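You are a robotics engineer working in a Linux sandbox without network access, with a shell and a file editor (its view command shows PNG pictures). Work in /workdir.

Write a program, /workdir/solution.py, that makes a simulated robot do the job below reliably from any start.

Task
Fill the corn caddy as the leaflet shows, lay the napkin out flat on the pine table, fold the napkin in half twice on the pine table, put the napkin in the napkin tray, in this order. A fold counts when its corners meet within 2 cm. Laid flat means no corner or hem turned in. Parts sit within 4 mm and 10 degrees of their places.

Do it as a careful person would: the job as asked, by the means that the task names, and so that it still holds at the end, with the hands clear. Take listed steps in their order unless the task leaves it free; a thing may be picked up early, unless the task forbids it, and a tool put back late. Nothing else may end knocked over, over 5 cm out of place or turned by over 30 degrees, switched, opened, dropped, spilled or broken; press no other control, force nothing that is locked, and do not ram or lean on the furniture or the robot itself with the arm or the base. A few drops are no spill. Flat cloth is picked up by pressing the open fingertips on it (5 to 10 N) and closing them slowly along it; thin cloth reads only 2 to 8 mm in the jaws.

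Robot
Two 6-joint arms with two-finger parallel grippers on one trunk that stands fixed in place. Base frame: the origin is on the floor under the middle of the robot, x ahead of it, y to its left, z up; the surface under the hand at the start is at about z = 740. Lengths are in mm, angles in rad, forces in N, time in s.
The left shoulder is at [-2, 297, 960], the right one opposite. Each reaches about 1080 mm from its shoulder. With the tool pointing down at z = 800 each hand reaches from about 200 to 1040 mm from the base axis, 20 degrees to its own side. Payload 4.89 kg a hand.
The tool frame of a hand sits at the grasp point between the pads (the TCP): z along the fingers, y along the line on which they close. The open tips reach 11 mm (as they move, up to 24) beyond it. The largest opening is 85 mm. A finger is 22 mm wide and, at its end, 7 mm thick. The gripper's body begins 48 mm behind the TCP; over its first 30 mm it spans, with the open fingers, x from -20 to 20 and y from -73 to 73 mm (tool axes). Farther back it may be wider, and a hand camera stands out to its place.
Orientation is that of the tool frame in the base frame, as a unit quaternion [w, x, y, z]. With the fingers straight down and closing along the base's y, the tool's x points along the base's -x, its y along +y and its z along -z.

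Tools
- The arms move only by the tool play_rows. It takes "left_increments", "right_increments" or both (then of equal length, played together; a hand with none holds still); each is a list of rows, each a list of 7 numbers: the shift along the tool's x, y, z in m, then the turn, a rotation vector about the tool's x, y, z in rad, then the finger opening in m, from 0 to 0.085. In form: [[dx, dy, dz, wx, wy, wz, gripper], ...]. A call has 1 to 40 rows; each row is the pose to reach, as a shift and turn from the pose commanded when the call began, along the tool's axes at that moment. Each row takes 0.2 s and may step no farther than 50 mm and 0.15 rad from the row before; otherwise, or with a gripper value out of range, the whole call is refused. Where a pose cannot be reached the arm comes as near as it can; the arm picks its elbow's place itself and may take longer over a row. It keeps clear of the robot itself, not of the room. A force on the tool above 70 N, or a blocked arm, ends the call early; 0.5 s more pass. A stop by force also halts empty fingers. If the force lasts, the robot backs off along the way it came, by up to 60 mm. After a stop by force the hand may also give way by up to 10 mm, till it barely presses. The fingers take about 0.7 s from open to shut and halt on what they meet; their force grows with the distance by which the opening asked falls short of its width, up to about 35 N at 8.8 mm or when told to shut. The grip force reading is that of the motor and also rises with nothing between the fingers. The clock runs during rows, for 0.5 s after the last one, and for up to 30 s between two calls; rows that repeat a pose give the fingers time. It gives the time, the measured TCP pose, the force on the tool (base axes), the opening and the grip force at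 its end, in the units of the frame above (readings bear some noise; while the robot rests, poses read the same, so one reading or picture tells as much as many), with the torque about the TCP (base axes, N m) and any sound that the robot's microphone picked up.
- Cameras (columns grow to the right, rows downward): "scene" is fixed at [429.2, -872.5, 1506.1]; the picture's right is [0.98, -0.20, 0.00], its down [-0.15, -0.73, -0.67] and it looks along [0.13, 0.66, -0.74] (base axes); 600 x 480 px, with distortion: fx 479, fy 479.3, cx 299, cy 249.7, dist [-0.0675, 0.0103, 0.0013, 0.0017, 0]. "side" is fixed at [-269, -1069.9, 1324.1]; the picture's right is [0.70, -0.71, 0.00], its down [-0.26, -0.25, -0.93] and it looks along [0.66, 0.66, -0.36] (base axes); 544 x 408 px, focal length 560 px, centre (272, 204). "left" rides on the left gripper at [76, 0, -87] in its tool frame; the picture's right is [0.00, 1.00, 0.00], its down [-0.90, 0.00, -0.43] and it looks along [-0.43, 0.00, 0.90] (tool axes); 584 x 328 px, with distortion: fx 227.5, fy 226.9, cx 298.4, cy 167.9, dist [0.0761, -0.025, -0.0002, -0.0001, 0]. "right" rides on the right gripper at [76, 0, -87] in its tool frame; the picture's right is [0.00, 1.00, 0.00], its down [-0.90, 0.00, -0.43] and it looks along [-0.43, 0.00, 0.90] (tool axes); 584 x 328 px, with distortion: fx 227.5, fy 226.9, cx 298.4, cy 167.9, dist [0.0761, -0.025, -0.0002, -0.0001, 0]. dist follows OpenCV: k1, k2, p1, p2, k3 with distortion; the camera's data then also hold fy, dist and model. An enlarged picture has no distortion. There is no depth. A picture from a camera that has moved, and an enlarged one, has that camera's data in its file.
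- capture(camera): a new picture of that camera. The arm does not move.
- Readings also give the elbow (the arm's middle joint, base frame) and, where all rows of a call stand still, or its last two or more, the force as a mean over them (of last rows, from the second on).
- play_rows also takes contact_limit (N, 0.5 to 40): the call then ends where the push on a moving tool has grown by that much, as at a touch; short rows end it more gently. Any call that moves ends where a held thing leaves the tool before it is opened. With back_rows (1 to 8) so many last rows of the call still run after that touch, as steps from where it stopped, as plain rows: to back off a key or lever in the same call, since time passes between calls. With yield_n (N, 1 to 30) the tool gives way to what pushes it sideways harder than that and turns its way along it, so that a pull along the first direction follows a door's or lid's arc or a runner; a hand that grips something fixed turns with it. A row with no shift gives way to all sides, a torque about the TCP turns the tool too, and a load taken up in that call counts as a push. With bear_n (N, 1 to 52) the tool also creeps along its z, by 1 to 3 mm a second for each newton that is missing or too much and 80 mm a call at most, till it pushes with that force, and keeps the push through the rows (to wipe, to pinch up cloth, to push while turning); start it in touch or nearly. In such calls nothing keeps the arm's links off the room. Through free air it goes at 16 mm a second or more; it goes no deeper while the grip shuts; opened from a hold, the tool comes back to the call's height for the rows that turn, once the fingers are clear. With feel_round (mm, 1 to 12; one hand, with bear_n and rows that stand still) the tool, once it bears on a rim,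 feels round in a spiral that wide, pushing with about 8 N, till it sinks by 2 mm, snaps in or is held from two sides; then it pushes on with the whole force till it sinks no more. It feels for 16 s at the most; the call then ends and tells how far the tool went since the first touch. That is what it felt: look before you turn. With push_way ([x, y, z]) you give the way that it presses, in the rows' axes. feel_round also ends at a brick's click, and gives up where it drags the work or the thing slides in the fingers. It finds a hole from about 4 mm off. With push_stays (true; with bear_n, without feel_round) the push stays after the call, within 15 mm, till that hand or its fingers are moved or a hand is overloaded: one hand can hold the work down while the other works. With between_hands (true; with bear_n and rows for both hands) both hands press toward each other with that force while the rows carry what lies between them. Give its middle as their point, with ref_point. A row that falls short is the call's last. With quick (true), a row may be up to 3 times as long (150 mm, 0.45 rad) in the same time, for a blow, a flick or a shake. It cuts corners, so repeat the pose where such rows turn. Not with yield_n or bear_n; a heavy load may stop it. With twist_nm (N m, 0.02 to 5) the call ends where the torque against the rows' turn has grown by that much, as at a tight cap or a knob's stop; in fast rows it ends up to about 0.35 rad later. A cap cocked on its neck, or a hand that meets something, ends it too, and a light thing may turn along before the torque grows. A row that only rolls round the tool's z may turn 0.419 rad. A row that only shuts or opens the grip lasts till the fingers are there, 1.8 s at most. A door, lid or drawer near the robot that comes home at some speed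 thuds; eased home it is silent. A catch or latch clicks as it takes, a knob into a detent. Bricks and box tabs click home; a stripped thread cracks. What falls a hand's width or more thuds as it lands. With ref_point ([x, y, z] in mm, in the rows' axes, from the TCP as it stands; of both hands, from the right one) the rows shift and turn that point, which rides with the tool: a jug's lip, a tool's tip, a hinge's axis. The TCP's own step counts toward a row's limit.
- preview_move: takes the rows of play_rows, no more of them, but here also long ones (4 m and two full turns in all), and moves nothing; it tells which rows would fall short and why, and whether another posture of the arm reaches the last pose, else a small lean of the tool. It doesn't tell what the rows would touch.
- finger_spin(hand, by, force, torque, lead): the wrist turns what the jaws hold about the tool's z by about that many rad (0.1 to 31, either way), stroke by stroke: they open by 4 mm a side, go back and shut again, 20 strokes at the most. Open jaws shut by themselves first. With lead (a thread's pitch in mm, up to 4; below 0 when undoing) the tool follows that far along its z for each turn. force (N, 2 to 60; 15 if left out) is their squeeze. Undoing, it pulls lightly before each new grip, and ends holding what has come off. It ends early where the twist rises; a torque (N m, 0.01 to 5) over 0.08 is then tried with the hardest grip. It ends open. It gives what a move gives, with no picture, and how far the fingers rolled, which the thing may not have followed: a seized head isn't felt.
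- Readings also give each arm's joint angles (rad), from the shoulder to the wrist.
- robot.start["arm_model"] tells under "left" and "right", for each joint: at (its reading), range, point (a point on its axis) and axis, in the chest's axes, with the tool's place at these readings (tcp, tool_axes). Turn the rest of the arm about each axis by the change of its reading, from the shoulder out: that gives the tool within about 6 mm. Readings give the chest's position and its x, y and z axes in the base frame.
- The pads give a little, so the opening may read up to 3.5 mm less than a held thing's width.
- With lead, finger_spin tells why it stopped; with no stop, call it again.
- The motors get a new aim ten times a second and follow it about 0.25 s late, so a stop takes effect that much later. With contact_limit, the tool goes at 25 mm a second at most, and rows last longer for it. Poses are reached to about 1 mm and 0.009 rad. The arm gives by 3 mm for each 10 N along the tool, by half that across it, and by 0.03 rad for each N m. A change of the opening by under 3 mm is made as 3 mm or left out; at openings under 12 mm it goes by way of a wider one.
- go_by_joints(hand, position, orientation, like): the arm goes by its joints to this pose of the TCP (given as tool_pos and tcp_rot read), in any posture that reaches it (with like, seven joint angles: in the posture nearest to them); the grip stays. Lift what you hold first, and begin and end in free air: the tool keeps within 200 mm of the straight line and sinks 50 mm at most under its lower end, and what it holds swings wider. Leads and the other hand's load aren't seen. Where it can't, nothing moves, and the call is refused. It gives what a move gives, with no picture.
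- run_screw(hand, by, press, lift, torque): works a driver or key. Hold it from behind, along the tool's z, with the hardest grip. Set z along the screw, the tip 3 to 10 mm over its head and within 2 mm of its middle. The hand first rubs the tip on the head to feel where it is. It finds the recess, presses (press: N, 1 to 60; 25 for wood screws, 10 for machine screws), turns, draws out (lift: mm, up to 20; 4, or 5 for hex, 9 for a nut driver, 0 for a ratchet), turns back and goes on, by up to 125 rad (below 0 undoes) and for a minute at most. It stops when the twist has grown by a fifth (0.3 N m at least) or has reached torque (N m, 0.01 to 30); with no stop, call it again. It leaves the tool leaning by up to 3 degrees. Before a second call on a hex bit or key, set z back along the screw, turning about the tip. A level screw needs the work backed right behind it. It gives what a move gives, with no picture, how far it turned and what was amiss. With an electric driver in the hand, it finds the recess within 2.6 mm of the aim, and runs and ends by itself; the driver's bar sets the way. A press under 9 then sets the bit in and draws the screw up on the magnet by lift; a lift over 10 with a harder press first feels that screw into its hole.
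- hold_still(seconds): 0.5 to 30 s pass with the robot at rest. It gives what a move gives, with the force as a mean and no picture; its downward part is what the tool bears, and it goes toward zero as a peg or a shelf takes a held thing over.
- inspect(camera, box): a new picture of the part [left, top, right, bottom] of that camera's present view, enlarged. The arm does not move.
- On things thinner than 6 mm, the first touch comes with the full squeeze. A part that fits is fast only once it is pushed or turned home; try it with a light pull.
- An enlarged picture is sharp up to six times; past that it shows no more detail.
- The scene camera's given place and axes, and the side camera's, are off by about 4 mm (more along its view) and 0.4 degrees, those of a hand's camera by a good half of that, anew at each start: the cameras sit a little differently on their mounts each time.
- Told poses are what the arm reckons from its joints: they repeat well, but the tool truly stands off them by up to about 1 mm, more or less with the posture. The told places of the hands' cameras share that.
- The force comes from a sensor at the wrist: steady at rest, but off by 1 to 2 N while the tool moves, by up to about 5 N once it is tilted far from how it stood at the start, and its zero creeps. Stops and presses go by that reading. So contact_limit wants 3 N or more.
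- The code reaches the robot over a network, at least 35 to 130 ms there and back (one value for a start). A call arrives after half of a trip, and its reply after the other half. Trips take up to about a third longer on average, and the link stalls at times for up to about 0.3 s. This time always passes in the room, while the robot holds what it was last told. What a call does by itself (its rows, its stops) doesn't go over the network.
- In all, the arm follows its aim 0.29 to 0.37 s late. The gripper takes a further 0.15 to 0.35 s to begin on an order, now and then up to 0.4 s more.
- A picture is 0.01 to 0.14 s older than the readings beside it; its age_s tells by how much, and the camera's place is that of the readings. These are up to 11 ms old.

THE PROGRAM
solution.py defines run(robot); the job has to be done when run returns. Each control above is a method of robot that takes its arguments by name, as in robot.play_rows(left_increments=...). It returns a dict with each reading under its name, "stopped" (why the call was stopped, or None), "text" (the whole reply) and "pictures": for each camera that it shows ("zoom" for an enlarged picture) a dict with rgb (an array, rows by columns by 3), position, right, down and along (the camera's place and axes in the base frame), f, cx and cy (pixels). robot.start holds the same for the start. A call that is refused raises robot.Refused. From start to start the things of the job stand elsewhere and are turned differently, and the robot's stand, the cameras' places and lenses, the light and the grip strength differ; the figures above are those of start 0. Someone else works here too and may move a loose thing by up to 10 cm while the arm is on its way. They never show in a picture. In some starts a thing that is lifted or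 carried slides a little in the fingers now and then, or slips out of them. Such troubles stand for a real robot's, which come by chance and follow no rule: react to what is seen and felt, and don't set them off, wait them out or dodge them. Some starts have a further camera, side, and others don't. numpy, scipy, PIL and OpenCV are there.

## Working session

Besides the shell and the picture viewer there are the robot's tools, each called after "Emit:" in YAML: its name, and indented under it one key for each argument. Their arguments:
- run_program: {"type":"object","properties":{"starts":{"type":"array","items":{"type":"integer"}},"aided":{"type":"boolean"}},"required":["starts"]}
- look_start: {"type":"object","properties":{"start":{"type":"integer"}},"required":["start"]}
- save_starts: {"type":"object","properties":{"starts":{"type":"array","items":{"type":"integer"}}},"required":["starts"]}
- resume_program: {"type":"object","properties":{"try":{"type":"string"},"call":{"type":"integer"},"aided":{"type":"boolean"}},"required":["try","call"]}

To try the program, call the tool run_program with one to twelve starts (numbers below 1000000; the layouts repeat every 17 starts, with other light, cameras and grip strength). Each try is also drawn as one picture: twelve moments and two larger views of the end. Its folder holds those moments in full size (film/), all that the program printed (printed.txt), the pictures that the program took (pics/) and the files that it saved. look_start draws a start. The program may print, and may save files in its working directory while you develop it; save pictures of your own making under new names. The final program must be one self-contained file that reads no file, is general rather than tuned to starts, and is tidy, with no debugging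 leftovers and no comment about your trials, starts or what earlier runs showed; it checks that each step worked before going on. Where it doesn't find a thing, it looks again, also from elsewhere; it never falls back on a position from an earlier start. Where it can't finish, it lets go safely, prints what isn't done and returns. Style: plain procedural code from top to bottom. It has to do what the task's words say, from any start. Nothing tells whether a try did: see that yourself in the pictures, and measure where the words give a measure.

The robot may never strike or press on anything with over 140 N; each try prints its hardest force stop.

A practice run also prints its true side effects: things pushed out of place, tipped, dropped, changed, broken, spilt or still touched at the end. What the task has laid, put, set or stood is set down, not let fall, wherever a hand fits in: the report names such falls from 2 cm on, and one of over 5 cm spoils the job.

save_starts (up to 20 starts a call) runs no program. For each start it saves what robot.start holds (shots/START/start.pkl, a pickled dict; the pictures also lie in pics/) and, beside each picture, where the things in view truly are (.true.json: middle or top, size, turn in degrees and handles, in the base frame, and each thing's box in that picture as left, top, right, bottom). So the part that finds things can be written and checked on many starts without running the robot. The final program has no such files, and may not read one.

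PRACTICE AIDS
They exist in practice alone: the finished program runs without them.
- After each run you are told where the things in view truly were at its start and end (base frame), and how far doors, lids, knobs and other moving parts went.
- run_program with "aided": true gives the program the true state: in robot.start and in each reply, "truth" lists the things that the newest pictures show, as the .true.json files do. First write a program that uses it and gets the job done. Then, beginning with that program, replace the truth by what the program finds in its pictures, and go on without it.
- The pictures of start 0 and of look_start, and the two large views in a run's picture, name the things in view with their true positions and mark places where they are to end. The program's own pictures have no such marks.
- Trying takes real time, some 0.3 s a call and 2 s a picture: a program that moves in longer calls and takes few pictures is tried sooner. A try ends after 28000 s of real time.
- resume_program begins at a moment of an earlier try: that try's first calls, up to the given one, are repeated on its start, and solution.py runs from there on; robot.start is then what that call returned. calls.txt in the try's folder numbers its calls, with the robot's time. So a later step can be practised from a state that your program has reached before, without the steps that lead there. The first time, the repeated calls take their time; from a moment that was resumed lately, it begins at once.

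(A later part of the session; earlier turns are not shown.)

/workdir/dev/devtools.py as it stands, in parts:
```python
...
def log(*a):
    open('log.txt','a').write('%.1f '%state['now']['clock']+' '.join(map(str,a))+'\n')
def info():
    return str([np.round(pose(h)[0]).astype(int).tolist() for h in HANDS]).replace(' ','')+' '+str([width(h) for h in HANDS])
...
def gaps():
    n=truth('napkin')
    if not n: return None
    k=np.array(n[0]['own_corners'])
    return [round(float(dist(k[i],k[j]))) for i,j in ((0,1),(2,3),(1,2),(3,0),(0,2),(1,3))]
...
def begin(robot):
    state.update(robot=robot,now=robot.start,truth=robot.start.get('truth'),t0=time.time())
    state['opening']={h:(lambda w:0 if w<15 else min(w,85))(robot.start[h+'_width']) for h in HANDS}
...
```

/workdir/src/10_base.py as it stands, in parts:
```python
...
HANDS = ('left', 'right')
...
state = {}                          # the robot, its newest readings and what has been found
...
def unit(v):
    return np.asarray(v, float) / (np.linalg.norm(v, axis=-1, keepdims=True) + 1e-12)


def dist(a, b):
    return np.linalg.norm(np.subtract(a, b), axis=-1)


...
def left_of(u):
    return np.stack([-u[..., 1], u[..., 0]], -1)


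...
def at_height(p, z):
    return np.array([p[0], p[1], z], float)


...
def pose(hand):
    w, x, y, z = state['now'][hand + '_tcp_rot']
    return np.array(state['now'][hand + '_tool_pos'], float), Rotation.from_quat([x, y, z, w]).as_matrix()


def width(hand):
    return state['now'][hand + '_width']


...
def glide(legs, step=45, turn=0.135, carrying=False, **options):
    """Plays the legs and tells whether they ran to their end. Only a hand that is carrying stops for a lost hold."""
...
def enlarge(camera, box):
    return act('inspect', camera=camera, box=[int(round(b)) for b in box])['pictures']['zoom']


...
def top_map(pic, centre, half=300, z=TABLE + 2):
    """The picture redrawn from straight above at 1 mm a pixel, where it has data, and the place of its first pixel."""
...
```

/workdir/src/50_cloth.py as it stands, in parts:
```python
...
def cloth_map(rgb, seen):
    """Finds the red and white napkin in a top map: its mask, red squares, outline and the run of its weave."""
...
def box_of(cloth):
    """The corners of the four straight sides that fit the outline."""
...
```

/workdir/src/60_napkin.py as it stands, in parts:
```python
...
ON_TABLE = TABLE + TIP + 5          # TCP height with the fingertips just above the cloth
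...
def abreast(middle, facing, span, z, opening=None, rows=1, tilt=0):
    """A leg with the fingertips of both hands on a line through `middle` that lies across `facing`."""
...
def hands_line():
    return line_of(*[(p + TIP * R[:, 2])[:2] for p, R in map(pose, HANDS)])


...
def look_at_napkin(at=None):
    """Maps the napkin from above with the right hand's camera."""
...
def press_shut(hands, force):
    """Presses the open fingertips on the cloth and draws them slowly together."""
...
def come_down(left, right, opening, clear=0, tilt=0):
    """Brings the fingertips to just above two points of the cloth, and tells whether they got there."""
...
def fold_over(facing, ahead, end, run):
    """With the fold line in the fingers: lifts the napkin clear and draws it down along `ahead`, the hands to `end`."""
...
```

```bash
cd /workdir && cat src/60_napkin.py dev/e13.py dev/devtools.py build.sh
```

```text
# ---------------------------------------------------------------- handling the napkin

ON_TABLE = TABLE + TIP + 5          # TCP height with the fingertips just above the cloth
FLAP = 46                           # pinches stay this far from a hem, so that they crease no corner


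def abreast(middle, facing, span, z, opening=None, rows=1, tilt=0):
    """A leg with the fingertips of both hands on a line through `middle` that lies across `facing`."""
    across = towards(facing + 90)
    leg = {'rows': rows}
    for hand, side in zip(HANDS, (1, -1)):
        R = turned([*across, 0], -tilt) @ down(facing - side * 90)
        leg[hand] = (at_height(middle + side * across * span / 2, z - TIP) - TIP * R[:, 2], R, opening)
    return leg


def line_of(left, right):
    return (left + right) / 2, wrap(heading(left - right) - 90), dist(left, right)


def hands_line():
    return line_of(*[(p + TIP * R[:, 2])[:2] for p, R in map(pose, HANDS)])


def hands_for(p, q):
    """The two points as (left, right) for two hands at once, or None where the arms have no room for that."""
    options = []
    for left, right in ((p, q), (q, p)):
        facing = line_of(left, right)[1]
        reach = max(dist(left, ARM_AXIS['left']), dist(right, ARM_AXIS['right']))
        wrists = left + 100 * unit((60, 290) - left), right + 100 * unit((60, -290) - right)
        room = min(dist(a, b) for a in (left, wrists[0]) for b in (right, wrists[1]))
        if -93 <= facing <= 112 and reach < 885 and room > 128:
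            options.append((abs(facing) + reach / 10, left, right))
    return min(options, key=lambda option: option[0])[1:] if options else None


def holding(hand):
    return 0.6 < width(hand) < 20


def look_at_napkin(at=None):
    """Maps the napkin from above with the right hand's camera."""
    at = state['lane'] if at is None else at
    hurry([{'left': (at_height(state['lane'] + (-30, 300), 1000), down(-70), 85),
            'right': (at_height(at + (0, -52), 1153), down(90), 85)}, {'right': ()}])
    rgb, seen, origin = top_map(enlarge('right', [105, 0, 490, 216]), at)
    cloth = cloth_map(rgb, seen)
    if cloth:
        cloth['origin'] = origin
    dev_view(rgb, seen, origin, cloth)  #dev
    return cloth


def press_shut(hands, force):
    """Presses the open fingertips on the cloth and draws them slowly together."""
    opening = max(state['opening'][h] for h in hands)
    legs = [{h: () for h in hands}]
    for k, gap in enumerate([*np.linspace(opening, 13, int((opening - 13) / 3.3) + 1)[1:], 0]):
        legs.append({h: (pose(h)[0] + pose(h)[1][:, 0] * 0.4 * (-1) ** k, None, gap) for h in hands})
    if not glide(legs + [{h: () for h in hands}] * 2, bear_n=force):
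        glide([{h: (pose(h)[0] + UP, None, 0) for h in hands}])


def come_down(left, right, opening, clear=0, tilt=0):
    """Brings the fingertips to just above two points of the cloth, and tells whether they got there."""
    middle, facing, span = line_of(left, right)
    goal = abreast(middle, facing, span, ON_TABLE + clear, rows=2, tilt=tilt)
    hurry([abreast(middle, facing, max(span, 240), 900, opening), abreast(middle, facing, span, 830, tilt=tilt), goal])
    if not all(dist(pose(h)[0], goal[h][0]) < 7 for h in HANDS): log('SHORT', info())  #dev
    return all(dist(pose(h)[0], goal[h][0]) < 7 for h in HANDS)


def pinch(left, right, opening, force, shifts=None):
    """Pinches the cloth up at two points; a hand that gets nothing tries again, wider and shifted."""
    if not come_down(left, right, opening):
        return False
    aims = dict(zip(HANDS, (left, right)))
    press_shut(HANDS, force)
    log('pinch', opening, force, info())  #dev
    for k in (1, 2, 3):
        empty = [h for h in HANDS if width(h) < 1.1]
        if not empty or shifts is None:
            break
        again = {h: aims[h] + k * shifts[HANDS.index(h)] for h in empty}
        glide([{h: (at_height(p, ON_TABLE + 12),) for h, p in again.items()},
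               {**{h: (None, None, opening + 6 * k) for h in empty}, 'rows': 3},
               {**{h: (at_height(p, ON_TABLE),) for h, p in again.items()}, 'rows': 2}])
        press_shut(empty, force + 4)
        log('retry', info())  #dev
    return all(holding(h) for h in HANDS)


def carry(legs, **options):
    return glide(legs, carrying=True, **options) and all(holding(h) for h in HANDS)


def open_and_rise(opening):
    glide([{**{h: (None, None, opening) for h in HANDS}, 'rows': 3}, {h: () for h in HANDS},
           {**{h: (pose(h)[0] + 95 * UP,) for h in HANDS}, 'rows': 2}])


def give_up_hold():
    """Lays whatever the hands still hold of the napkin down in the lane, and lets go."""
    log('LOST', info())  #dev
    holders = [h for h in HANDS if holding(h)]
    if len(holders) == 1 and pose(holders[0])[0][2] > 850:
        hand, lane = holders[0], state['lane']
        side = 1 if hand == 'left' else -1
        other = HANDS[hand == 'left']
        hurry([{other: (at_height(lane + (-30, -side * 330), 1080), down(side * 70), 85),
                hand: (at_height(lane + (-130, 0), 1200), down(-side * 90))}])
        glide([{hand: (at_height(lane + (200, 0), 790),)}, {hand: (at_height(lane + (210, 0), ON_TABLE),)}])
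    elif holders:
        glide([{h: (at_height(pose(h)[0], ON_TABLE + 2),) for h in holders}])
    open_and_rise(50)


def footing(cloth, point, along, opening):
    """The place near `point` where both open fingertips stand on the cloth."""
    near = point + np.dstack(np.meshgrid(np.arange(-50, 51, 1.5), np.arange(-50, 51, 1.5))).reshape(-1, 2)
    half = opening / 2
    feet = np.array([a * along + b * left_of(along) for a in (-8, 0, 8) for b in (-half - 5, -half, 0, half, half + 5)])
    cover = sample(cloth['mask'], near[:, None] + feet).mean(1)
    return near[np.argmax(cover * 120 - dist(near, point))] + cloth['origin']


def drawn_way(points, inward):
    """The way along x in which the hands will draw a napkin that they take at these points."""
    return -1 if inward @ towards(line_of(*points)[1]) > 0 else 1


def choose_hem(cloth, flaw=None):
    """The hands' points at the best hem, its inward direction and whether it is a whole side.

    A `flaw` at the rim is best brought to the table's front edge, which can turn it out.
    """
    best = None
    for score, a, b, fit in hems(cloth) if cloth['share'] > 0.33 else []:
        along = unit(b - a)
        inward = left_of(along)
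        if score * 1.3 < (best[0] if best else 120):
            break
        points = hands_for(footing(cloth, a + 14 * along + FLAP * inward, along, 40),
                           footing(cloth, b - 14 * along + FLAP * inward, along, 40))
        if points:
            if flaw is not None and ((flaw - a) @ inward < SIDE / 2) == (drawn_way(points, inward) < 0):
                score *= 1.3
            if score > (best[0] if best else 120):
                best = score, points, inward, dist(a, b) > 305 and fit > 0.9
    return best and best[1:]


def choose_tips(cloth):
    """The hands' points near two tips of a heap that have all the rest on one side, and the way to that rest."""
    points, sharp = tips(cloth)
    best = None
    for i in range(len(points)):
        for j in range(i):
            along = unit(points[i] - points[j])
            inward = left_of(along) * np.sign((cloth['middle'] - points[i]) @ left_of(along))
            score = sharp[i] + sharp[j] + ((cloth['outline'] - points[i]) @ inward).min() / 200 + 0.05 * np.random.rand()
            if dist(points[i], points[j]) > 140 and (best is None or score > best[0]):
                pair = hands_for(*[footing(cloth, p + 36 * unit(cloth['middle'] - p), along, 44) for p in points[[i, j]]])
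                if pair:
                    best = score, pair, inward, False
    return best and best[1:]


def spread(points, inward, whole_side, heap):
    """Lifts the napkin by two points and drapes it along the lane. Gives the way it was drawn along x, or 0."""
    along = unit(points[0] - points[1])
    way = drawn_way(points, inward)
    if not pinch(*points, 44 if heap else 40, 9, (3 * inward - 4 * along, 3 * inward + 4 * along)):
        give_up_hold()
        return 0
    middle, facing, span = hands_line()
    lane, ahead = state['lane'], np.array([way, 0.0])
    top, start = (1095, lane - 190 * ahead) if whole_side else (1185, lane - (45, 0) - 155 * ahead)
    rise = middle + 90 * inward
    rise[0] = np.clip(rise[0], lane[0] - 200, lane[0] + 140)
    held = carry([abreast(middle + 20 * inward, facing, span - 5, 830, rows=2), abreast(rise, 0.7 * facing, span - 6, 1060),
                  abreast(start, 0, max(span - 7, 150), top)], step=70, turn=0.22, quick=True)
    if held and not whole_side:
        glide([abreast(start, 0, SIDE - 5, top)], contact_limit=3)
        span = hands_line()[2] - 6
    legs = [abreast(start, 0, span - 4, min(top, 1150) - 25, rows=2)]
    if whole_side and way < 0:
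        end = np.array([state['edge'] - 8, lane[1]])
        legs += [abreast(end + (50, 0), 0, span - 3, 810, tilt=-15), abreast(end, 0, span - 2, ON_TABLE + 9, rows=2, tilt=-20)]
    else:
        end = lane + (140 if heap else 165) * ahead
        legs += [abreast(end - 40 * ahead, 0, span - 3, 818), abreast(end, 0, span - 2, 806, rows=2),
                 abreast(end - state['sweep'] * ahead, 0, span - 2, ON_TABLE + 2, rows=3)]
    if not (held and carry(legs)):
        give_up_hold()
        return 0
    open_and_rise(44)
    return way


def drag(cloth, way, length, inset=36):
    """Presses on the napkin near its two corners that lie foremost along `way`, and drags it that way along x."""
    box = box_of(cloth) + cloth['origin']
    a, b = box[np.argsort(-way * box[:, 0])[:2]]
    along = unit(b - a)
    inward = left_of(along) * np.sign(-way * left_of(along)[0])
    points = hands_for(a + 36 * along + inset * inward, b - 36 * along + inset * inward)
    tilt = -20 if way < 0 else 0
    if points and come_down(*points, 0, 3, tilt):
        middle, facing, span = line_of(*points)
        end = np.array([np.clip(middle[0] + way * length, state['edge'] + 16, state['edge'] + 425),
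                        middle[1] + np.clip(state['lane'][1] - middle[1], -15, 15)])
        glide([{**{h: () for h in HANDS}, 'rows': 3}, abreast(end, facing / 2, span + 10, ON_TABLE + 3, rows=6, tilt=tilt)], bear_n=5)
    hurry([{h: (pose(h)[0] + 90 * UP,) for h in HANDS}])


def fold_over(facing, ahead, end, run):
    """With the fold line in the fingers: lifts the napkin clear and draws it down along `ahead`, the hands to `end`."""
    middle, was, span = hands_line()
    hang = ON_TABLE + SIDE / 2 - 24
    start = end - run * ahead
    if not carry([abreast(middle, was, span - 5, 800, rows=2), abreast(middle, was, span - 5, 860, rows=2),
                  abreast(middle, was, span - 5, hang + 25, rows=2),
                  abreast(start, facing, span - 5, hang + 25, rows=4), abreast(start, facing, span - 5, hang + 18, rows=2)]):
        give_up_hold()
        return
    log('hang', info()); scene_shot('h')  #dev
    if not carry([abreast(start + 0.3 * run * ahead, facing, span - 4, hang - 24, rows=3),
                  abreast(end - 0.25 * run * ahead, facing, span - 4, 795), abreast(end - 12 * ahead, facing, span - 3, 778, rows=2),
                  abreast(end, facing, span - 2, ON_TABLE + 1)]):
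        give_up_hold()
        return
    log('laid', info())  #dev
    open_and_rise(28)


def first_fold(cloth, sheet):
    """Folds the flat napkin over the midline that runs away from the robot."""
    points = hands_for(*max(sheet['midlines'], key=lambda line: abs(line[0, 0] - line[1, 0])) + cloth['origin'])
    if not points:
        return False
    along = unit(points[0] - points[1])
    if pinch(*points, 42, 12, (-4 * along, 4 * along)):
        fold_over(90 * np.sign(hands_line()[1]), towards(-90), state['lane'] + (-15, -50), 245)
    else:
        give_up_hold()
    return True


def pinch_layers(left, right, opening, bias=np.zeros(2)):
    """Pinches all layers at the folded edge (right hand) and at the open one (left hand).

    The left hand shuts while the right one drags the napkin along, so that the table doesn't hold the lower layers back.
    The hands move towards `bias` as they shut: a whole unit of it keeps the finger on that side where it is.
    """
    if not come_down(left, right, opening, 3):
        return False
    gaps = [opening, *np.linspace(opening, 13, int((opening - 13) / 3.3) + 1)[1:], 0, 0, 0]
    shifts = [np.r_[bias * (opening - max(gap, 4)) / 2, 0] for gap in gaps]
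    p = pose('right')[0]
    glide([{'right': (), 'rows': 2}] + [{'right': (p + shift + 0.4 * (-1) ** k * np.r_[unit(right - left), 0], None, gap)}
                                        for k, (gap, shift) in enumerate(zip(gaps, shifts))], bear_n=9)
    log('F', info())  #dev
    if not holding('right'):
        return False
    p, q, along = pose('left')[0], pose('right')[0], np.r_[unit(right - left), 0]
    legs = [{'left': (p + slide * along + shift, None, gap), 'right': (q + (slide + 1.5) * along,)}
            for gap, shift, slide in zip(gaps, shifts, np.linspace(5, 75, len(gaps)))]
    glide([{h: () for h in HANDS}] + legs + [{h: () for h in HANDS}] * 2, bear_n=7)
    log('H', info())  #dev
    return all(holding(h) for h in HANDS)


def second_fold(cloth, way):
    """Folds the halved napkin over its short midline, and draws it down along `way`."""
    box = box_of(cloth) + cloth['origin']
    k = int(dist(box[0], box[1]) < dist(box[1], box[2]))
    right, left = sorted([(box[k] + box[k + 1]) / 2, (box[k + 2] + box[(k + 3) % 4]) / 2], key=lambda p: p[1])
    along = unit(left - right)
    if pinch_layers(left - 14 * along, right + 11 * along, 42):
        fold_over(0, np.array([way, 0.0]), state['lane'] + (-20 + 150 * way, 20), 320)
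    else:
        give_up_hold()


def into_tray(cloth, way):
    """Takes the folded napkin by its last fold and draws it over the tray's rim, which keeps its free edges straight."""
    box = box_of(cloth) + cloth['origin']
    right, left = sorted(box[np.argsort(-way * box[:, 0])[:2]], key=lambda p: p[1])
    along = unit(left - right)
    inward = left_of(along) * np.sign(-way * left_of(along)[0])
    opening = state['tray_opening']
    inset = (opening / 2 + 5) * inward
    if not pinch_layers(left - 15 * along + inset, right + 12 * along + inset, opening, inward):
        give_up_hold()
        return False
    middle, was, span = hands_line()
    centre, facing = state['tray']
    ahead, lean, end = way * towards(facing), -way * 35, 86 - opening

    def over_tray(forward, z, tilt=0, rows=1, slack=5):
        return abreast(centre + forward * ahead, facing, span - slack, z, None, rows, tilt)
    carry([abreast(middle + 5 * inward, was, span - 4, 800, rows=2)]); shot('t')  #dev
    held = carry([abreast(middle + 15 * inward, was, span - 5, 825), abreast(middle + 70 * inward, was, span - 5, 955),
                  over_tray(-135, 955, lean), over_tray(-135, 902, lean, 3)])
    log('hang', info()); scene_shot('t')  #dev
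    held = held and carry([over_tray(-90, 892, lean * 0.9, 2), over_tray(-45, 862, lean * 0.6, 2), over_tray(-10, 820, lean * 0.2, 2),
                           over_tray(end - 15, 792, 0, 2, 4), over_tray(end + 8, ON_TABLE + 8, 0, 2, 2)])
    log('in', held, info())  #dev
    open_and_rise(36)
    return True
def run(robot):
    begin(robot); no=startno(robot)
    i=[0,2,3,6,7,8,10,11,12,13,14,16].index(no)
    T=truth('pine table')[0]['top']; E=T[0]-395; b=truth('seasoning board')[0]; state['edge']=E-4
    hurry([{'left':([E+230,T[1]+480,1100],down(-90),85),'right':([E+230,T[1]-180,1100],down(90),85)},{'right':()}])
    capture('right'); capture('left')
    tr=[t for t in truth('napkin tray') if 'top' in t][0]; state['tray']=np.array(tr['top'][:2]),wrap(tr['yaw'],90)
    y1=(tr['top'][1]-110*(abs(np.cos(np.radians(tr['yaw'])))+abs(np.sin(np.radians(tr['yaw']))))-8)
    state['lane']=np.array([E+230,(b['centre'][1]+120+y1)/2])
    lay=1 if tr['top'][0]<415 else -1
    state['sweep']=[28,14][i%2]; state['tray_opening']=[34,42][(i//2)%2]
    way=0; hooked=False
    while True:
        c=look_at_napkin(); fs=c['share']>.8 and flat_sheet(c); T=time.time()-state['t0']; flaw=None
        box=box_of(c); size=np.ptp(box,axis=0)
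        if fs:
            off=np.array([dist(state['true_corners'][:,:2],q).min() for q in fs['rim'][:,0]+c['origin']]); log('off',off.round())
            if fs['missing'].max()<16: corner_shots(c,fs)
            if off.max()<=12 and fs['missing'].max()<=11: break
            flaw=fs['rim'][off.argmax(),0] if fs['missing'].max()<=11 else fs['rim'].reshape(-1,2)[fs['missing'].argmax()]
        if T>1500: break
        square=c['share']*SIDE**2>.86*cv2.contourArea(np.float32(box)) and size[1]>315 and c['share']>.66
        if way and square:
            near=box[:,0].min()+c['origin'][0]-E
            log('pull',way); drag(c,-way,115 if near<10 else np.clip(385-size[0],50,120)); way=0; hooked=near<10; continue
        if flaw is not None and flaw[0]<c['middle'][0] and not hooked and c['share']>.93:
            log('hook'); drag(c,-1,200,55); way=-1; continue
        ch=choose_hem(c,flaw); heap=not ch; ch=ch or choose_tips(c); log('PASS',ch[1].round(1),bool(ch[2]))
        way=spread(*ch,heap); hooked=False
    if not (fs and fs['missing'].max()<=22): return
    log('FOLD1'); first_fold(c,fs); c=look_at_napkin()
    if not 0.43<c['share']<0.56: return
    log('FOLD2'); second_fold(c,lay); c=look_at_napkin()
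    if not 0.2<c['share']<0.3 or max(gaps())>50: return
    log('TRAY'); into_tray(c,lay); t=state['tray'][0]
    hurry([{'right':(at_height(state['lane']+(0,-200),1000),down(90),85),'left':([t[0],t[1]+52,1050],down(-90),85)},{'left':()}])
    rgb,seen,o=top_map(enlarge('left',[105,0,490,216]),t,z=748.); dev_view(rgb,seen,o,cloth_map(rgb,seen))


import json, os
STARTS={(600,0):0,(555,78):1,(560,-1):2,(560,20):3,(554,83):4,(547,122):5,(558,54):6,(553,91):7,(556,72):8,(640,119):9,(560,8):10,(560,4):11,(561,15):12,(560,-8):13,(643,106):14,(557,60):15,(620,-22):16}
def startno(robot):
    p=robot.start['left_tool_pos']
    return STARTS[min(STARTS,key=lambda k:np.hypot(k[0]-p[0],k[1]-p[1]))]
def log(*a):
    open('log.txt','a').write('%.1f '%state['now']['clock']+' '.join(map(str,a))+'\n')
def info():
    return str([np.round(pose(h)[0]).astype(int).tolist() for h in HANDS]).replace(' ','')+' '+str([width(h) for h in HANDS])
def truth(name):
    return [t for t in state.get('truth') or [] if t['name']==name]
def gaps():
    n=truth('napkin')
    if not n: return None
    k=np.array(n[0]['own_corners'])
    return [round(float(dist(k[i],k[j]))) for i,j in ((0,1),(2,3),(1,2),(3,0),(0,2),(1,3))]
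def dev_view(rgb,seen,o,c):
    n=truth('napkin'); state['k']=state.get('k',0)+1; state['true_corners']=np.array(n[0]['own_corners']) if n else None
    np.savez_compressed('map%02d.npz'%state['k'],rgb=rgb,seen=seen,o=o,true=np.array(n[0]['own_corners']) if n else 0,open=n[0]['lies_open'] if n else 0)
    if not c: log('VIEW',state['k'],'none'); return
    fs=flat_sheet(c) if c['share']>.8 else None; b=box_of(c)
    log('VIEW',state['k'],'share %.2f'%c['share'],'open',n and n[0]['lies_open'],'miss',fs and '/'.join(str(round(m.max())) for m in fs['missing']),'box',dist(b,np.roll(b,1,0)).round().astype(int).tolist(),'gaps',gaps(),'z',n and [int(p[2]-740) for p in n[0]['own_corners']],'real',round(time.time()-state['t0']))
def begin(robot):
    state.update(robot=robot,now=robot.start,truth=robot.start.get('truth'),t0=time.time())
    state['opening']={h:(lambda w:0 if w<15 else min(w,85))(robot.start[h+'_width']) for h in HANDS}
def shot(tag):
    p=enlarge('left',[150,100,446,270]); cv2.imwrite('s%02d_%s.jpg'%(state['k'],tag),p['rgb'][...,::-1])
def scene_shot(tag):
    m=hands_line()[0]; u=project(state['robot'].start['pictures']['scene'],at_height(m,830))
    p=enlarge('scene',[u[0]-80,u[1]-64,u[0]+80,u[1]+64]); cv2.imwrite('c%02d_%s.jpg'%(state['k'],tag),p['rgb'][...,::-1])
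def corner_shots(c,fs):
    import pickle; pic=capture('right'); out=[]
    for q in fs['rim'][:,0]+c['origin']:
        u=project(pic,at_height(q,741)); u=np.clip(u,(56,32),(527,295)); out.append(enlarge('right',[u[0]-55,u[1]-31,u[0]+55,u[1]+31]))
    pickle.dump((out,fs['rim']+c['origin'],state['true_corners']),open('corners%02d.pkl'%state['k'],'wb'))
#!/bin/bash
# build.sh files... -> solution.py (dev build)
cd /workdir; cat "$@" | grep -v '^ *#real ' > solution.py; python3 -c "import ast;ast.parse(open('solution.py').read())" && date
```

```bash
cd /workdir && cat dev/e11.py; sed -n 30,60p runs/026_start8/calls.txt | cut -c1-150; cat runs/026_start8/log.txt | cut -c1-220; cat dev/sum.sh; cat dev/mont.py dev/mm.py
```

```text
def counter(tag):
    for k in range(1000):
        try: os.mkdir('/tmp/%s_%d'%(tag,k)); return k
        except FileExistsError: pass
def slide_shut(lead,hem,move,force):
    opening=state['opening'][hem]; gaps_=[opening,*np.linspace(opening,13,int((opening-13)/3.3)+1)[1:],0,0,0]
    legs=[{h:() for h in HANDS}]; n=len(gaps_)
    for k,g in enumerate(gaps_):
        d=np.r_[move,0]*(k+1)/n
        legs.append({lead:(pose(lead)[0]+d+unit(d)*1.5,),hem:(pose(hem)[0]+d,None,g)})
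    glide(legs+[{h:() for h in HANDS}]*2,bear_n=force)
def run(robot):
    begin(robot); k=counter('c11'); V=k%4; log('V',V)
    p=pose('right')[0]; state['lane']=p[:2]+(0,52)
    c=look_at_napkin(); box=box_of(c)+c['origin']
    k=int(dist(box[0],box[1])<dist(box[1],box[2]))
    ends=sorted([(box[k]+box[k+1])/2,(box[k+2]+box[(k+3)%4])/2],key=lambda p:-p[1]); along=unit(ends[0]-ends[1])
    l,r=ends[0]-along*(14 if V!=2 else 9),ends[1]+along*(10 if V!=2 else 28)
    m,f,s=line_of(l,r)
    hurry([abreast(m,f,240,900,42),abreast(m,f,s,830),abreast(m,f,s,ON_TABLE+1,rows=2)])
    press_shut(['right'],8); log('F',info())
    if V==2:
        glide([{'right':(pose('right')[0]+3*UP,)},{'right':(pose('right')[0]+3*UP-np.r_[along*14,0],),'left':(None,turned([1,0,0],-6)@pose('left')[1]),'rows':2}])
        enlarge('left',[220,110,376,230]); press_shut(['left'],8)
        glide([{'right':(pose('right')[0]+np.r_[along*8,0],)}])
    else:
        slide_shut('right','left',-along*[80,80,0,50][V],[5,10,0,8][V])
    log('H',info()); m,f,s=hands_line()
    glide([abreast(m,f,s-4,800,rows=2)]); log('up',info()); enlarge('left',[200,110,396,260])
    fold_over(0,np.array([-1.,0]),state['lane']+(-120,0)); look_at_napkin()
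30 64.1 s inspect
31 66.6 s play_rows
32 74.8 s play_rows
33 78.1 s play_rows
34 78.2 s inspect
35 80.9 s play_rows
36 83.8 s play_rows
37 85.9 s play_rows
38 86.0 s inspect
39 88.1 s play_rows
40 97.8 s play_rows
41 101.6 s play_rows
42 104.9 s play_rows
43 105.0 s inspect
44 107.7 s play_rows
45 111.9 s play_rows
46 113.8 s play_rows
47 113.9 s inspect
4.0 VIEW 1 share 0.23 open 0.23 miss None box [187, 160, 152, 221] gaps [103, 118, 185, 113, 203, 108] z [1, 1, 2, 53] real 12
4.0 PASS [-1. -0.] False
18.5 pinch 44 9 [[610,47,766],[608,-106,766]] [2.4, 4.8]
23.0 stopped play_rows stopped in row 1 (left hand): the force on the tool changed by as much as was asked; the c
31.6 VIEW 2 share 0.53 open 0.53 miss None box [206, 257, 310, 306] gaps [184, 225, 347, 173, 376, 241] z [9, 15, 5, 43] real 295
31.6 PASS [ 0.4 -0.9] True
43.0 pinch 40 9 [[719,21,765],[469,-119,765]] [4.8, 3.1]
54.3 VIEW 3 share 0.78 open 0.79 miss None box [323, 295, 342, 276] gaps [316, 269, 336, 354, 460, 443] z [1, -61, -51, 1] real 485
54.3 pull -1
63.3 VIEW 4 share 1.00 open 0.98 miss 1/1/4/4 box [348, 354, 345, 349] gaps [356, 346, 349, 355, 502, 492] z [1, 10, 1, 1] real 523
63.3 off [2. 1. 7. 4.]
63.3 FOLD1
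74.8 pinch 42 12 [[382,-90,765],[706,-104,765]] [3.1, 4.4]
78.1 hang [[408,89,934],[726,88,930]] [2.0, 2.0]
80.9 laid [[407,-159,772],[729,-157,770]] [2.0, 2.0]
85.9 VIEW 5 share 0.50 open 0.49 miss None box [354, 174, 352, 167] gaps [358, 348, 5, 11, 359, 347] z [1, 1, 1, 1] real 735
85.9 FOLD2
97.8 F [[565,-12,771],[566,-157,765]] [42.5, 4.1]
101.6 H [[565,-86,765],[565,-232,765]] [2.0, 4.1]
104.9 hang [[734,-15,933],[733,-158,935]] [2.0, 4.1]
107.7 laid [[413,-16,772],[414,-159,772]] [2.0, 4.4]
113.8 VIEW 6 share 0.31 open 0.31 miss None box [166, 191, 233, 274] gaps [59, 12, 126, 130, 142, 114] z [16, 1, 1, 2] real 1093
#!/bin/bash
for d in $(ls -d runs/$1_start* | sort -t t -k3 -n); do echo -n "${d##*_start}: "; grep -E "VIEW|pull|hook|FOLD|TRAY|LOST|PASS|SHORT|off|stopped" $d/log.txt | grep -v "force on the tool changed" | sed -E 's/^[0-9.]+ //; s/VIEW ([0-9]+) share ([0-9.]+) open [0-9.]+ miss ([^ ]*) box.*gaps (\[[^]]*\]).*real ([0-9]+)/\1=\2 \3 \4/; s/ (None|False)//; s/(=0\.([6-9]|[34][0-9]|5[3-9])[0-9]*|=1\.0.)( [0-9\/]+)? \[.*/\1\3/; s/^1=.*//; s/stopped play_rows stopped in row [0-9]+//; s/the held thing.*/slip/; s/PASS.*True/PW/; s/PASS.*/P/; s/LOST.*/LOST/; s/, /,/g; s/\. / /g' | cut -c1-60 | tr '\n' '|'; echo; done
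import sys,cv2,numpy as np,glob
def mont(files,cols,out,w=None,label=True):
    ims=[]
    for f in files:
        im=cv2.imread(f) if isinstance(f,str) else f.copy()
        if w: im=cv2.resize(im,(w,int(im.shape[0]*w/im.shape[1])),interpolation=cv2.INTER_AREA if w<im.shape[1] else cv2.INTER_CUBIC)
        if isinstance(f,str) and label: cv2.putText(im,(f.split('/')[-3] if f.count('/')>=2 else '')+' '+f.split('/')[-1][:-4],(3,14),0,0.45,(255,255,0),1)
        ims.append(im)
    W=max(i.shape[1] for i in ims); rows=[]
    for r in range(0,len(ims),cols):
        row=ims[r:r+cols]; H=max(i.shape[0] for i in row); R=np.zeros((H,W*cols,3),np.uint8)
        for j,i in enumerate(row): R[:i.shape[0],j*W:j*W+i.shape[1]]=i
        rows.append(R)
    cv2.imwrite(out,np.vstack(rows))
if __name__=='__main__':
    mont(sys.argv[3:],int(sys.argv[1]),'/workdir/v/m.png',int(sys.argv[2]) or None)
import numpy as np,cv2,sys
sys.path.insert(0,'/workdir/dev')
from mont import mont
cols,W,half=map(int,sys.argv[1:4]); ims=[]
for f in sys.argv[4:]:
    if f.endswith('png'): ims.append(cv2.imread(f)); continue
    d=np.load(f); im=np.ascontiguousarray(d['rgb'][...,::-1]); t=d['true']
    im=np.uint8(np.clip(im*(200/np.percentile(im,95)),0,255))
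    g=cv2.cvtColor(im,cv2.COLOR_BGR2LAB)[...,1]; ys,xs=np.nonzero(g>np.median(g)+20); cx,cy=int(np.median(xs)),int(np.median(ys))
    k=W/(2*half); M=np.float32([[k,0,W/2-k*cx],[0,k,W/2-k*cy]]); im=cv2.warpAffine(im,M,(W,W),flags=cv2.INTER_CUBIC)
    if np.ndim(t):
        for i,p in enumerate(t): cv2.circle(im,tuple(int(v) for v in M@np.r_[p[:2]-d['o'],1]),4,[(255,0,0),(0,160,0),(0,0,0),(255,255,0)][i],-1)
    cv2.putText(im,f[5:-4].replace('start','s'),(5,W-8),0,.6,(255,255,255),2); ims.append(im)
mont(ims,cols,'v/m.png',W)
```

View /workdir/v/m.png

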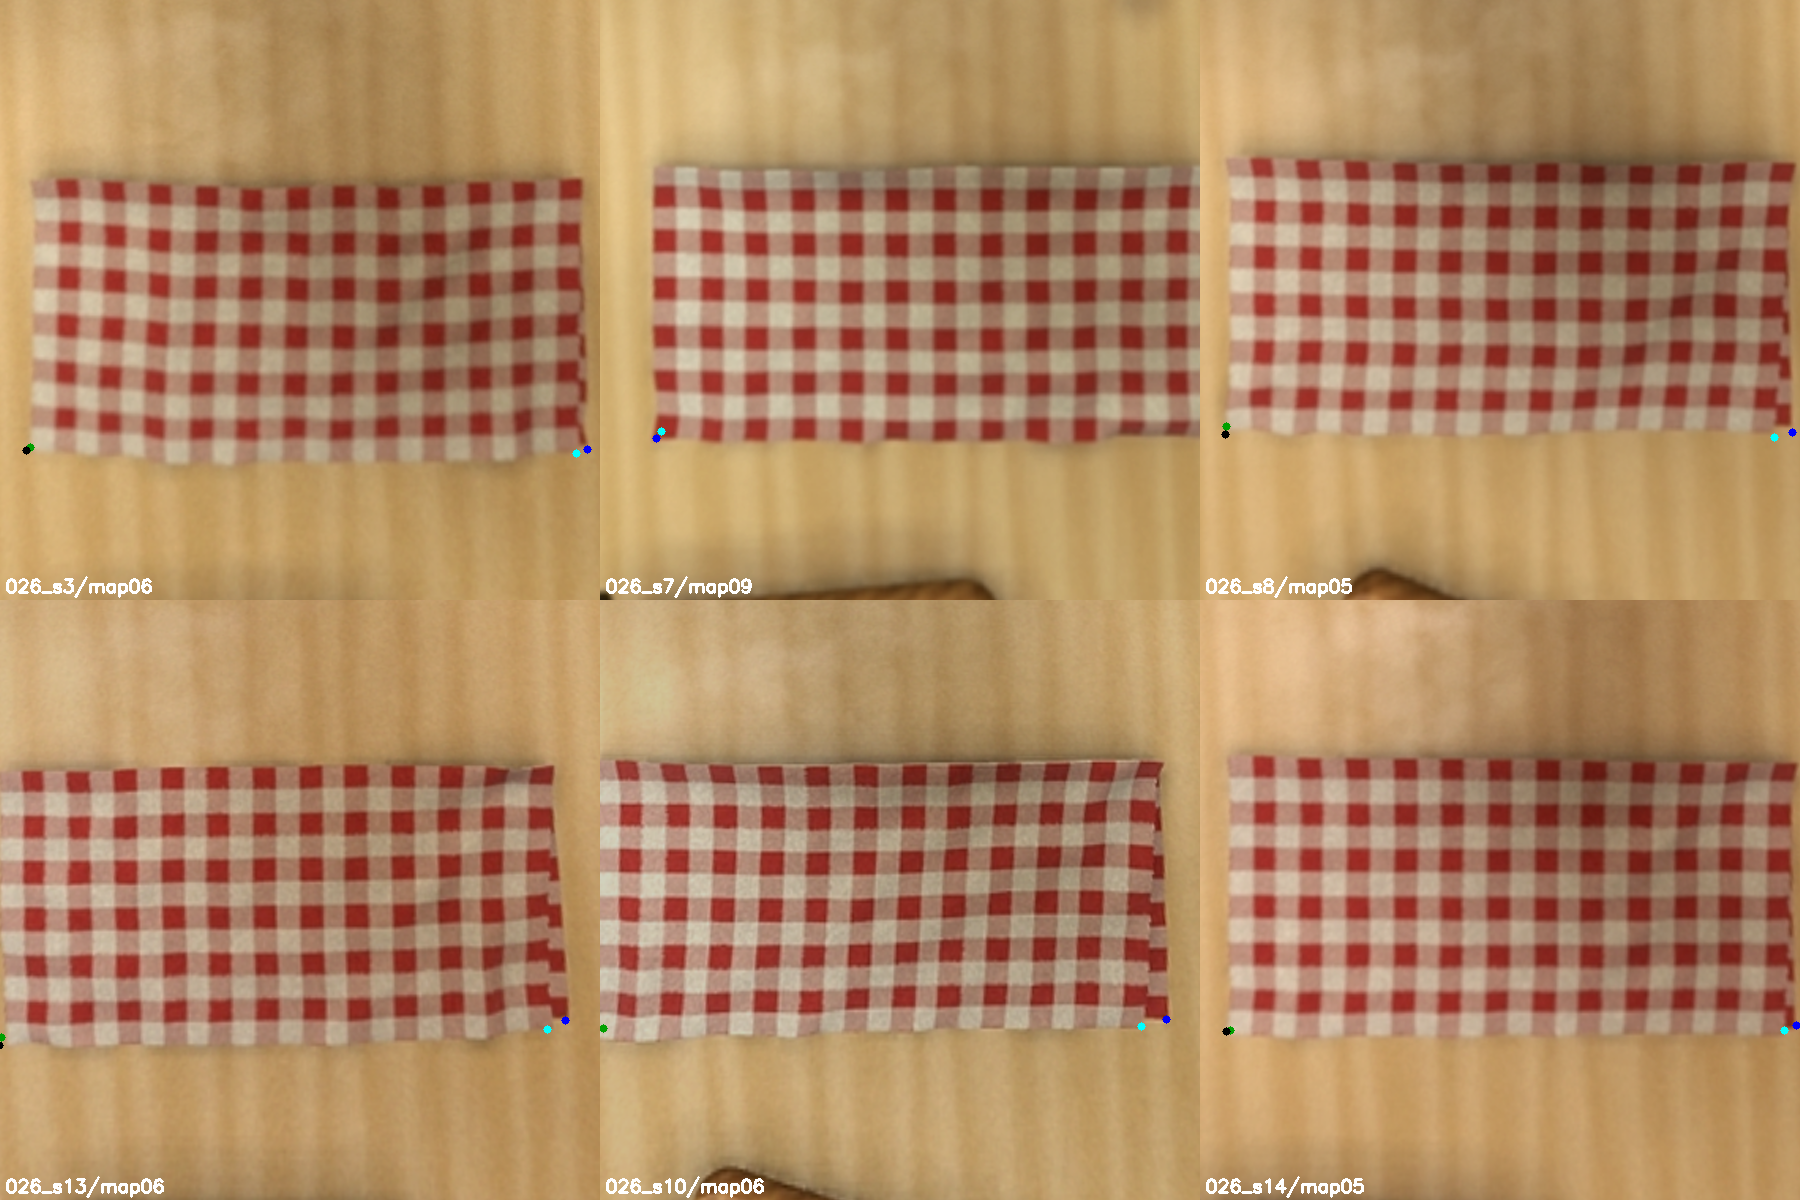

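```bash
cd /workdir && cat > dev/e14.py <<'EOF'
def counter(tag):
    for k in range(1000):
        try: os.mkdir('/tmp/%s_%d'%(tag,k)); return k
        except FileExistsError: pass
def peek(tag,hand='left'):
    state['n']=state.get('n',0)+1
    p=enlarge(hand,[200,110,396,250]); cv2.imwrite('p%02d_%s.jpg'%(state['n'],tag),p['rgb'][...,::-1]); log(tag,info())
def run(robot):
    begin(robot); k=counter('c14'); V=k%4; log('V',V)
    p=pose('right')[0]; state['lane']=p[:2]+(0,52)
    rgb,seen,o=top_map(robot.start['pictures']['zoom'],state['lane']); c=cloth_map(rgb,seen); c['origin']=o
    box=box_of(c)+o
    k=int(dist(box[0],box[1])<dist(box[1],box[2]))
    r,l=sorted([(box[k]+box[k+1])/2,(box[k+2]+box[(k+3)%4])/2],key=lambda p:p[1]); along=unit(l-r)
    l,r=l-along*16,r+along*11
    come_down(l,r,42); press_shut(HANDS,10); peek('pinch')
    m,f,s=hands_line()
    glide([abreast(m,f,s-2,765+[25,45,15,25][V],rows=3),{h:() for h in HANDS}]); peek('lift')
    glide([{'left':(None,None,50),'rows':3},{'left':()},{'left':()}]); peek('open')
    glide([{'left':(at_height(pose('left')[0],ON_TABLE),),'rows':3}]); peek('down')
    press_shut(['left'],6); peek('again')
    glide([abreast(m,f,s-4,830,rows=4),{h:() for h in HANDS}]); peek('up')
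EOF
./build.sh src/10_base.py src/50_cloth.py src/60_napkin.py dev/devtools.py dev/e14.py
```

```text
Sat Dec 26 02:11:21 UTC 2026
```

Emit:
resume_program:
  try: "026_start8"
  call: 38
  aided: true

```text
start 8: the program ran to its end; ended at 113 s after 13 calls; force stops 0; side effects: supper napkin is still touched; picture: runs/027_start8/film.png
truly, at the start (base frame, mm): corn caddy middle [472.0, -400.0, 756.0], turned -92.0 degrees; salt shaker middle [608.0, -372.0, 784.0], turned -64.0 degrees; chili shaker middle [602.0, -594.0, 757.0], turned -179.0 degrees; lavender shaker middle [754.0, -399.0, 772.0], turned 116.0 degrees; butter cup middle [607.0, -456.0, 772.0], turned -90.0 degrees; butter cup lid middle [719.0, -579.0, 752.0], turned 63.0 degrees; corn holder middle [667.0, -368.0, 761.0], turned 153.0 degrees; corn holder middle [744.0, -470.0, 749.0], turned 127.0 degrees; napkin middle [567.0, -50.0, 760.0], its own corners [[557.0, -134.0, 741.0], [492.0, -54.0, 741.0], [646.0, 49.0, 742.0], [585.0, -38.0, 793.0]], 23% lying open; pine table top [748.0, -290.0, 740.0], turned 90.0 degrees; napkin tray top [535.0, 238.0, 746.0], turned -67.0 degrees; seasoning board middle [643.0, -420.0, 758.0], turned -90.0 degrees; napkin tray middle [535.0, 238.0, 755.0], turned -67.0 degrees
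truly, at the end (base frame, mm): corn caddy middle [472.0, -400.0, 756.0], turned -92.0 degrees; salt shaker middle [608.0, -372.0, 784.0], turned -64.0 degrees; chili shaker middle [602.0, -594.0, 757.0], turned -179.0 degrees; lavender shaker middle [754.0, -399.0, 772.0], turned 116.0 degrees; butter cup middle [607.0, -456.0, 772.0], turned -90.0 degrees; butter cup lid middle [719.0, -579.0, 752.0], turned 63.0 degrees; corn holder middle [667.0, -368.0, 761.0], turned 153.0 degrees; corn holder middle [744.0, -470.0, 749.0], turned 127.0 degrees; napkin middle [565.0, -80.0, 763.0], its own corners [[701.0, 4.0, 741.0], [434.0, 6.0, 741.0], [445.0, 16.0, 742.0], [680.0, 8.0, 741.0]], 38% lying open; pine table top [748.0, -290.0, 740.0], turned 90.0 degrees; napkin tray top [535.0, 238.0, 746.0], turned -67.0 degrees; napkin tray middle [535.0, 238.0, 755.0], turned -67.0 degrees; seasoning board middle [643.0, -420.0, 758.0], turned -90.0 degrees; caddy leaflet middle [931.0, -363.0, 873.0], turned -86.0 degrees
```

```bash
cd /workdir; cat runs/027_start8/log.txt; python3 dev/mont.py 3 560 runs/027_start8/p0*.jpg
```

```text
86.0 V 0
97.1 pinch [[566,-14,765],[566,-157,766]] [3.1, 4.1]
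99.3 lift [[566,-14,785],[565,-156,785]] [2.0, 2.0]
101.9 open [[566,-14,785],[565,-156,785]] [50.0, 2.0]
103.3 down [[565,-14,769],[565,-156,785]] [50.0, 2.0]
111.2 again [[566,-14,766],[565,-156,785]] [2.4, 2.0]
113.0 up [[566,-16,828],[566,-154,830]] [2.4, 2.0]
```

View /workdir/v/m.png

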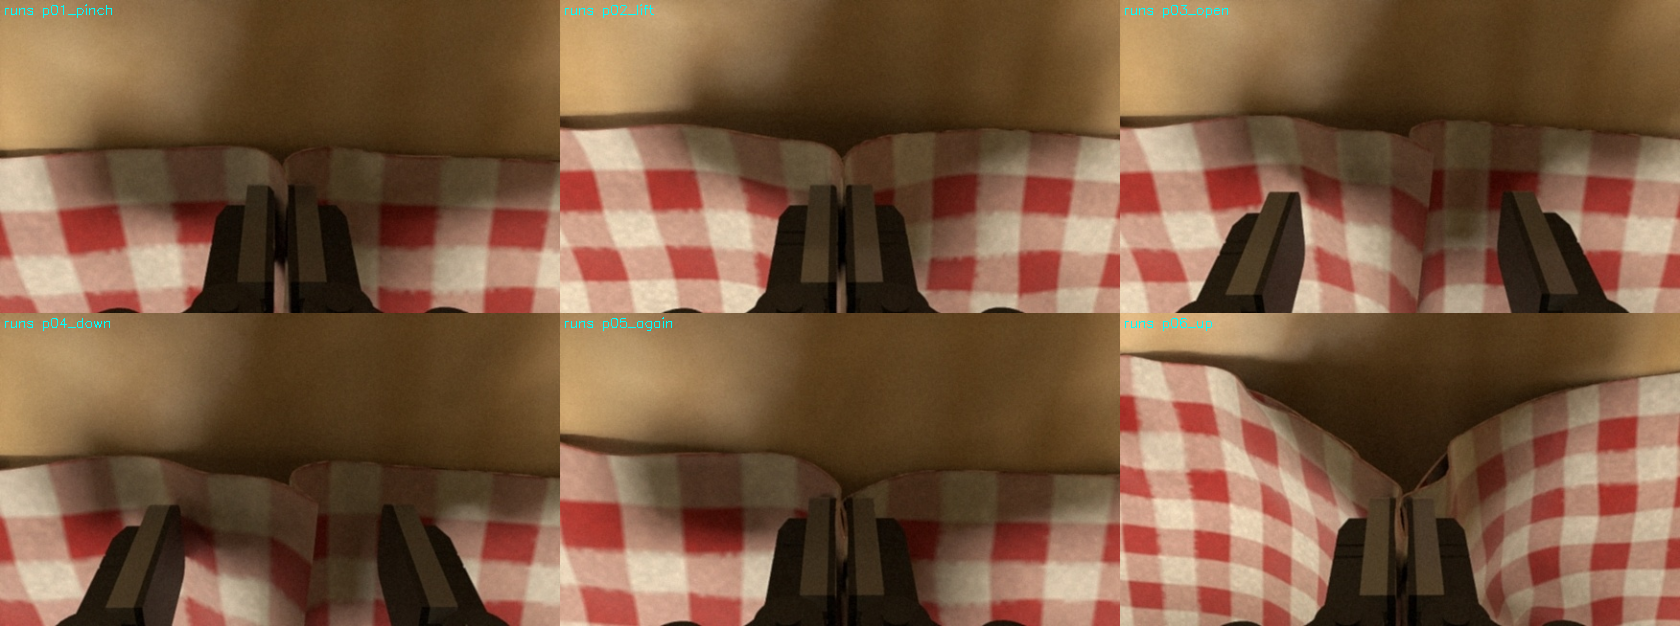

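```bash
cd /workdir && cat > dev/e15.py <<'EOF'
def peek(tag,hand='left'):
    state['n']=state.get('n',0)+1
    p=enlarge(hand,[170,95,426,250]); cv2.imwrite('p%02d_%s.jpg'%(state['n'],tag),p['rgb'][...,::-1]); log(tag,info(),round(time.time()-state['t0']))
def resumed():
    p=pose('right')[0]; state['lane']=p[:2]+(0,52)
    rgb,seen,o=top_map(state['robot'].start['pictures']['zoom'],state['lane']); c=cloth_map(rgb,seen); c['origin']=o
    return c
def bulldoze(c,way,opening=36):
    box=box_of(c)+c['origin']
    right,left=sorted(box[np.argsort(-way*box[:,0])[:2]],key=lambda p:p[1]); along=unit(left-right)
    inward=left_of(along)*np.sign(-way*left_of(along)[0])
    inset=(opening/2-5)*inward
    tilt=-way*6
    come_down(left-17*along+inset,right+14*along+inset,opening,4,tilt); peek('bdown')
    gs=[opening,*np.linspace(opening,13,int((opening-13)/3.3)+1)[1:],0,0,0]
    P={h:pose(h)[0] for h in HANDS}
    glide([{**{h:() for h in HANDS},'rows':2}]+[{h:(P[h]+np.r_[inward*(opening-max(g,6))/2,0],None,g) for h in HANDS} for g in gs],bear_n=8); peek('bshut')
    m,f,s=hands_line()
    glide([abreast(m+10*inward,f,s-2,800,rows=3),{h:() for h in HANDS}]); peek('bup'); peek('bupR','right')
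def run(robot):
    begin(robot); c=resumed(); box=box_of(c)+c['origin']
    k=int(dist(box[0],box[1])<dist(box[1],box[2]))
    r,l=sorted([(box[k]+box[k+1])/2,(box[k+2]+box[(k+3)%4])/2],key=lambda p:p[1]); along=unit(l-r)
    l,r=l-along*18,r+along*11
    come_down(l,r,42); press_shut(['right'],9); log('F',info())
    gs=[42,42,*np.linspace(42,13,9)[1:],0,0,0]
    p,q,a=pose('left')[0],pose('right')[0],np.r_[-along,0]
    legs=[{'left':(p+s*a,None,g),'right':(q+(s+3)*a,)} for g,s in zip(gs,np.linspace(4,90,len(gs)))]
    glide([{h:() for h in HANDS}]+legs+[{h:() for h in HANDS}],bear_n=17); peek('slid')
    m,f,s=hands_line(); glide([abreast(m,f,s-2,795,rows=3),{h:() for h in HANDS}]); peek('lift')
    if width('left')<3: return
    fold_over(0,np.array([-1.,0]),state['lane']+(-20-150,20),320); peek('off')
    c=look_at_napkin()
    if max(gaps())<40: bulldoze(c,-1)
EOF
./build.sh src/10_base.py src/50_cloth.py src/60_napkin.py dev/devtools.py dev/e15.py
```

```text
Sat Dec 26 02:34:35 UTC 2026
```

Emit:
resume_program:
  try: "026_start8"
  call: 38
  aided: true

```text
start 8: the program ran to its end; ended at 102 s after 6 calls; force stops 0; side effects: supper napkin is still touched; picture: runs/028_start8/film.png
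truly, at the start (base frame, mm): corn caddy middle [472.0, -400.0, 756.0], turned -92.0 degrees; salt shaker middle [608.0, -372.0, 784.0], turned -64.0 degrees; chili shaker middle [602.0, -594.0, 757.0], turned -179.0 degrees; lavender shaker middle [754.0, -399.0, 772.0], turned 116.0 degrees; butter cup middle [607.0, -456.0, 772.0], turned -90.0 degrees; butter cup lid middle [719.0, -579.0, 752.0], turned 63.0 degrees; corn holder middle [667.0, -368.0, 761.0], turned 153.0 degrees; corn holder middle [744.0, -470.0, 749.0], turned 127.0 degrees; napkin middle [567.0, -50.0, 760.0], its own corners [[557.0, -134.0, 741.0], [492.0, -54.0, 741.0], [646.0, 49.0, 742.0], [585.0, -38.0, 793.0]], 23% lying open; pine table top [748.0, -290.0, 740.0], turned 90.0 degrees; napkin tray top [535.0, 238.0, 746.0], turned -67.0 degrees; seasoning board middle [643.0, -420.0, 758.0], turned -90.0 degrees; napkin tray middle [535.0, 238.0, 755.0], turned -67.0 degrees
truly, at the end (base frame, mm): corn caddy middle [472.0, -400.0, 756.0], turned -92.0 degrees; salt shaker middle [608.0, -372.0, 784.0], turned -64.0 degrees; chili shaker middle [602.0, -594.0, 757.0], turned -179.0 degrees; lavender shaker middle [754.0, -399.0, 772.0], turned 116.0 degrees; butter cup middle [607.0, -456.0, 772.0], turned -90.0 degrees; butter cup lid middle [719.0, -579.0, 752.0], turned 63.0 degrees; corn holder middle [667.0, -368.0, 761.0], turned 153.0 degrees; corn holder middle [744.0, -470.0, 749.0], turned 127.0 degrees; napkin middle [568.0, -171.0, 746.0], its own corners [[728.0, -88.0, 741.0], [418.0, -78.0, 741.0], [419.0, -75.0, 743.0], [716.0, -89.0, 742.0]], 45% lying open; pine table top [748.0, -290.0, 740.0], turned 90.0 degrees; napkin tray top [535.0, 238.0, 746.0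], turned -67.0 degrees; seasoning board middle [643.0, -420.0, 758.0], turned -90.0 degrees; napkin tray middle [535.0, 238.0, 755.0], turned -67.0 degrees; caddy leaflet middle [931.0, -363.0, 873.0], turned -86.0 degrees
```

```bash
cd /workdir; cat runs/028_start8/log.txt; python3 dev/mont.py 3 560 runs/028_start8/p0*.jpg
```

```text
97.0 F [[565,-16,769],[566,-157,765]] [42.5, 2.4]
100.7 slid [[566,-105,765],[565,-248,765]] [2.0, 2.4] 109
102.3 lift [[565,-106,786],[565,-249,788]] [2.0, 1.7] 129
```

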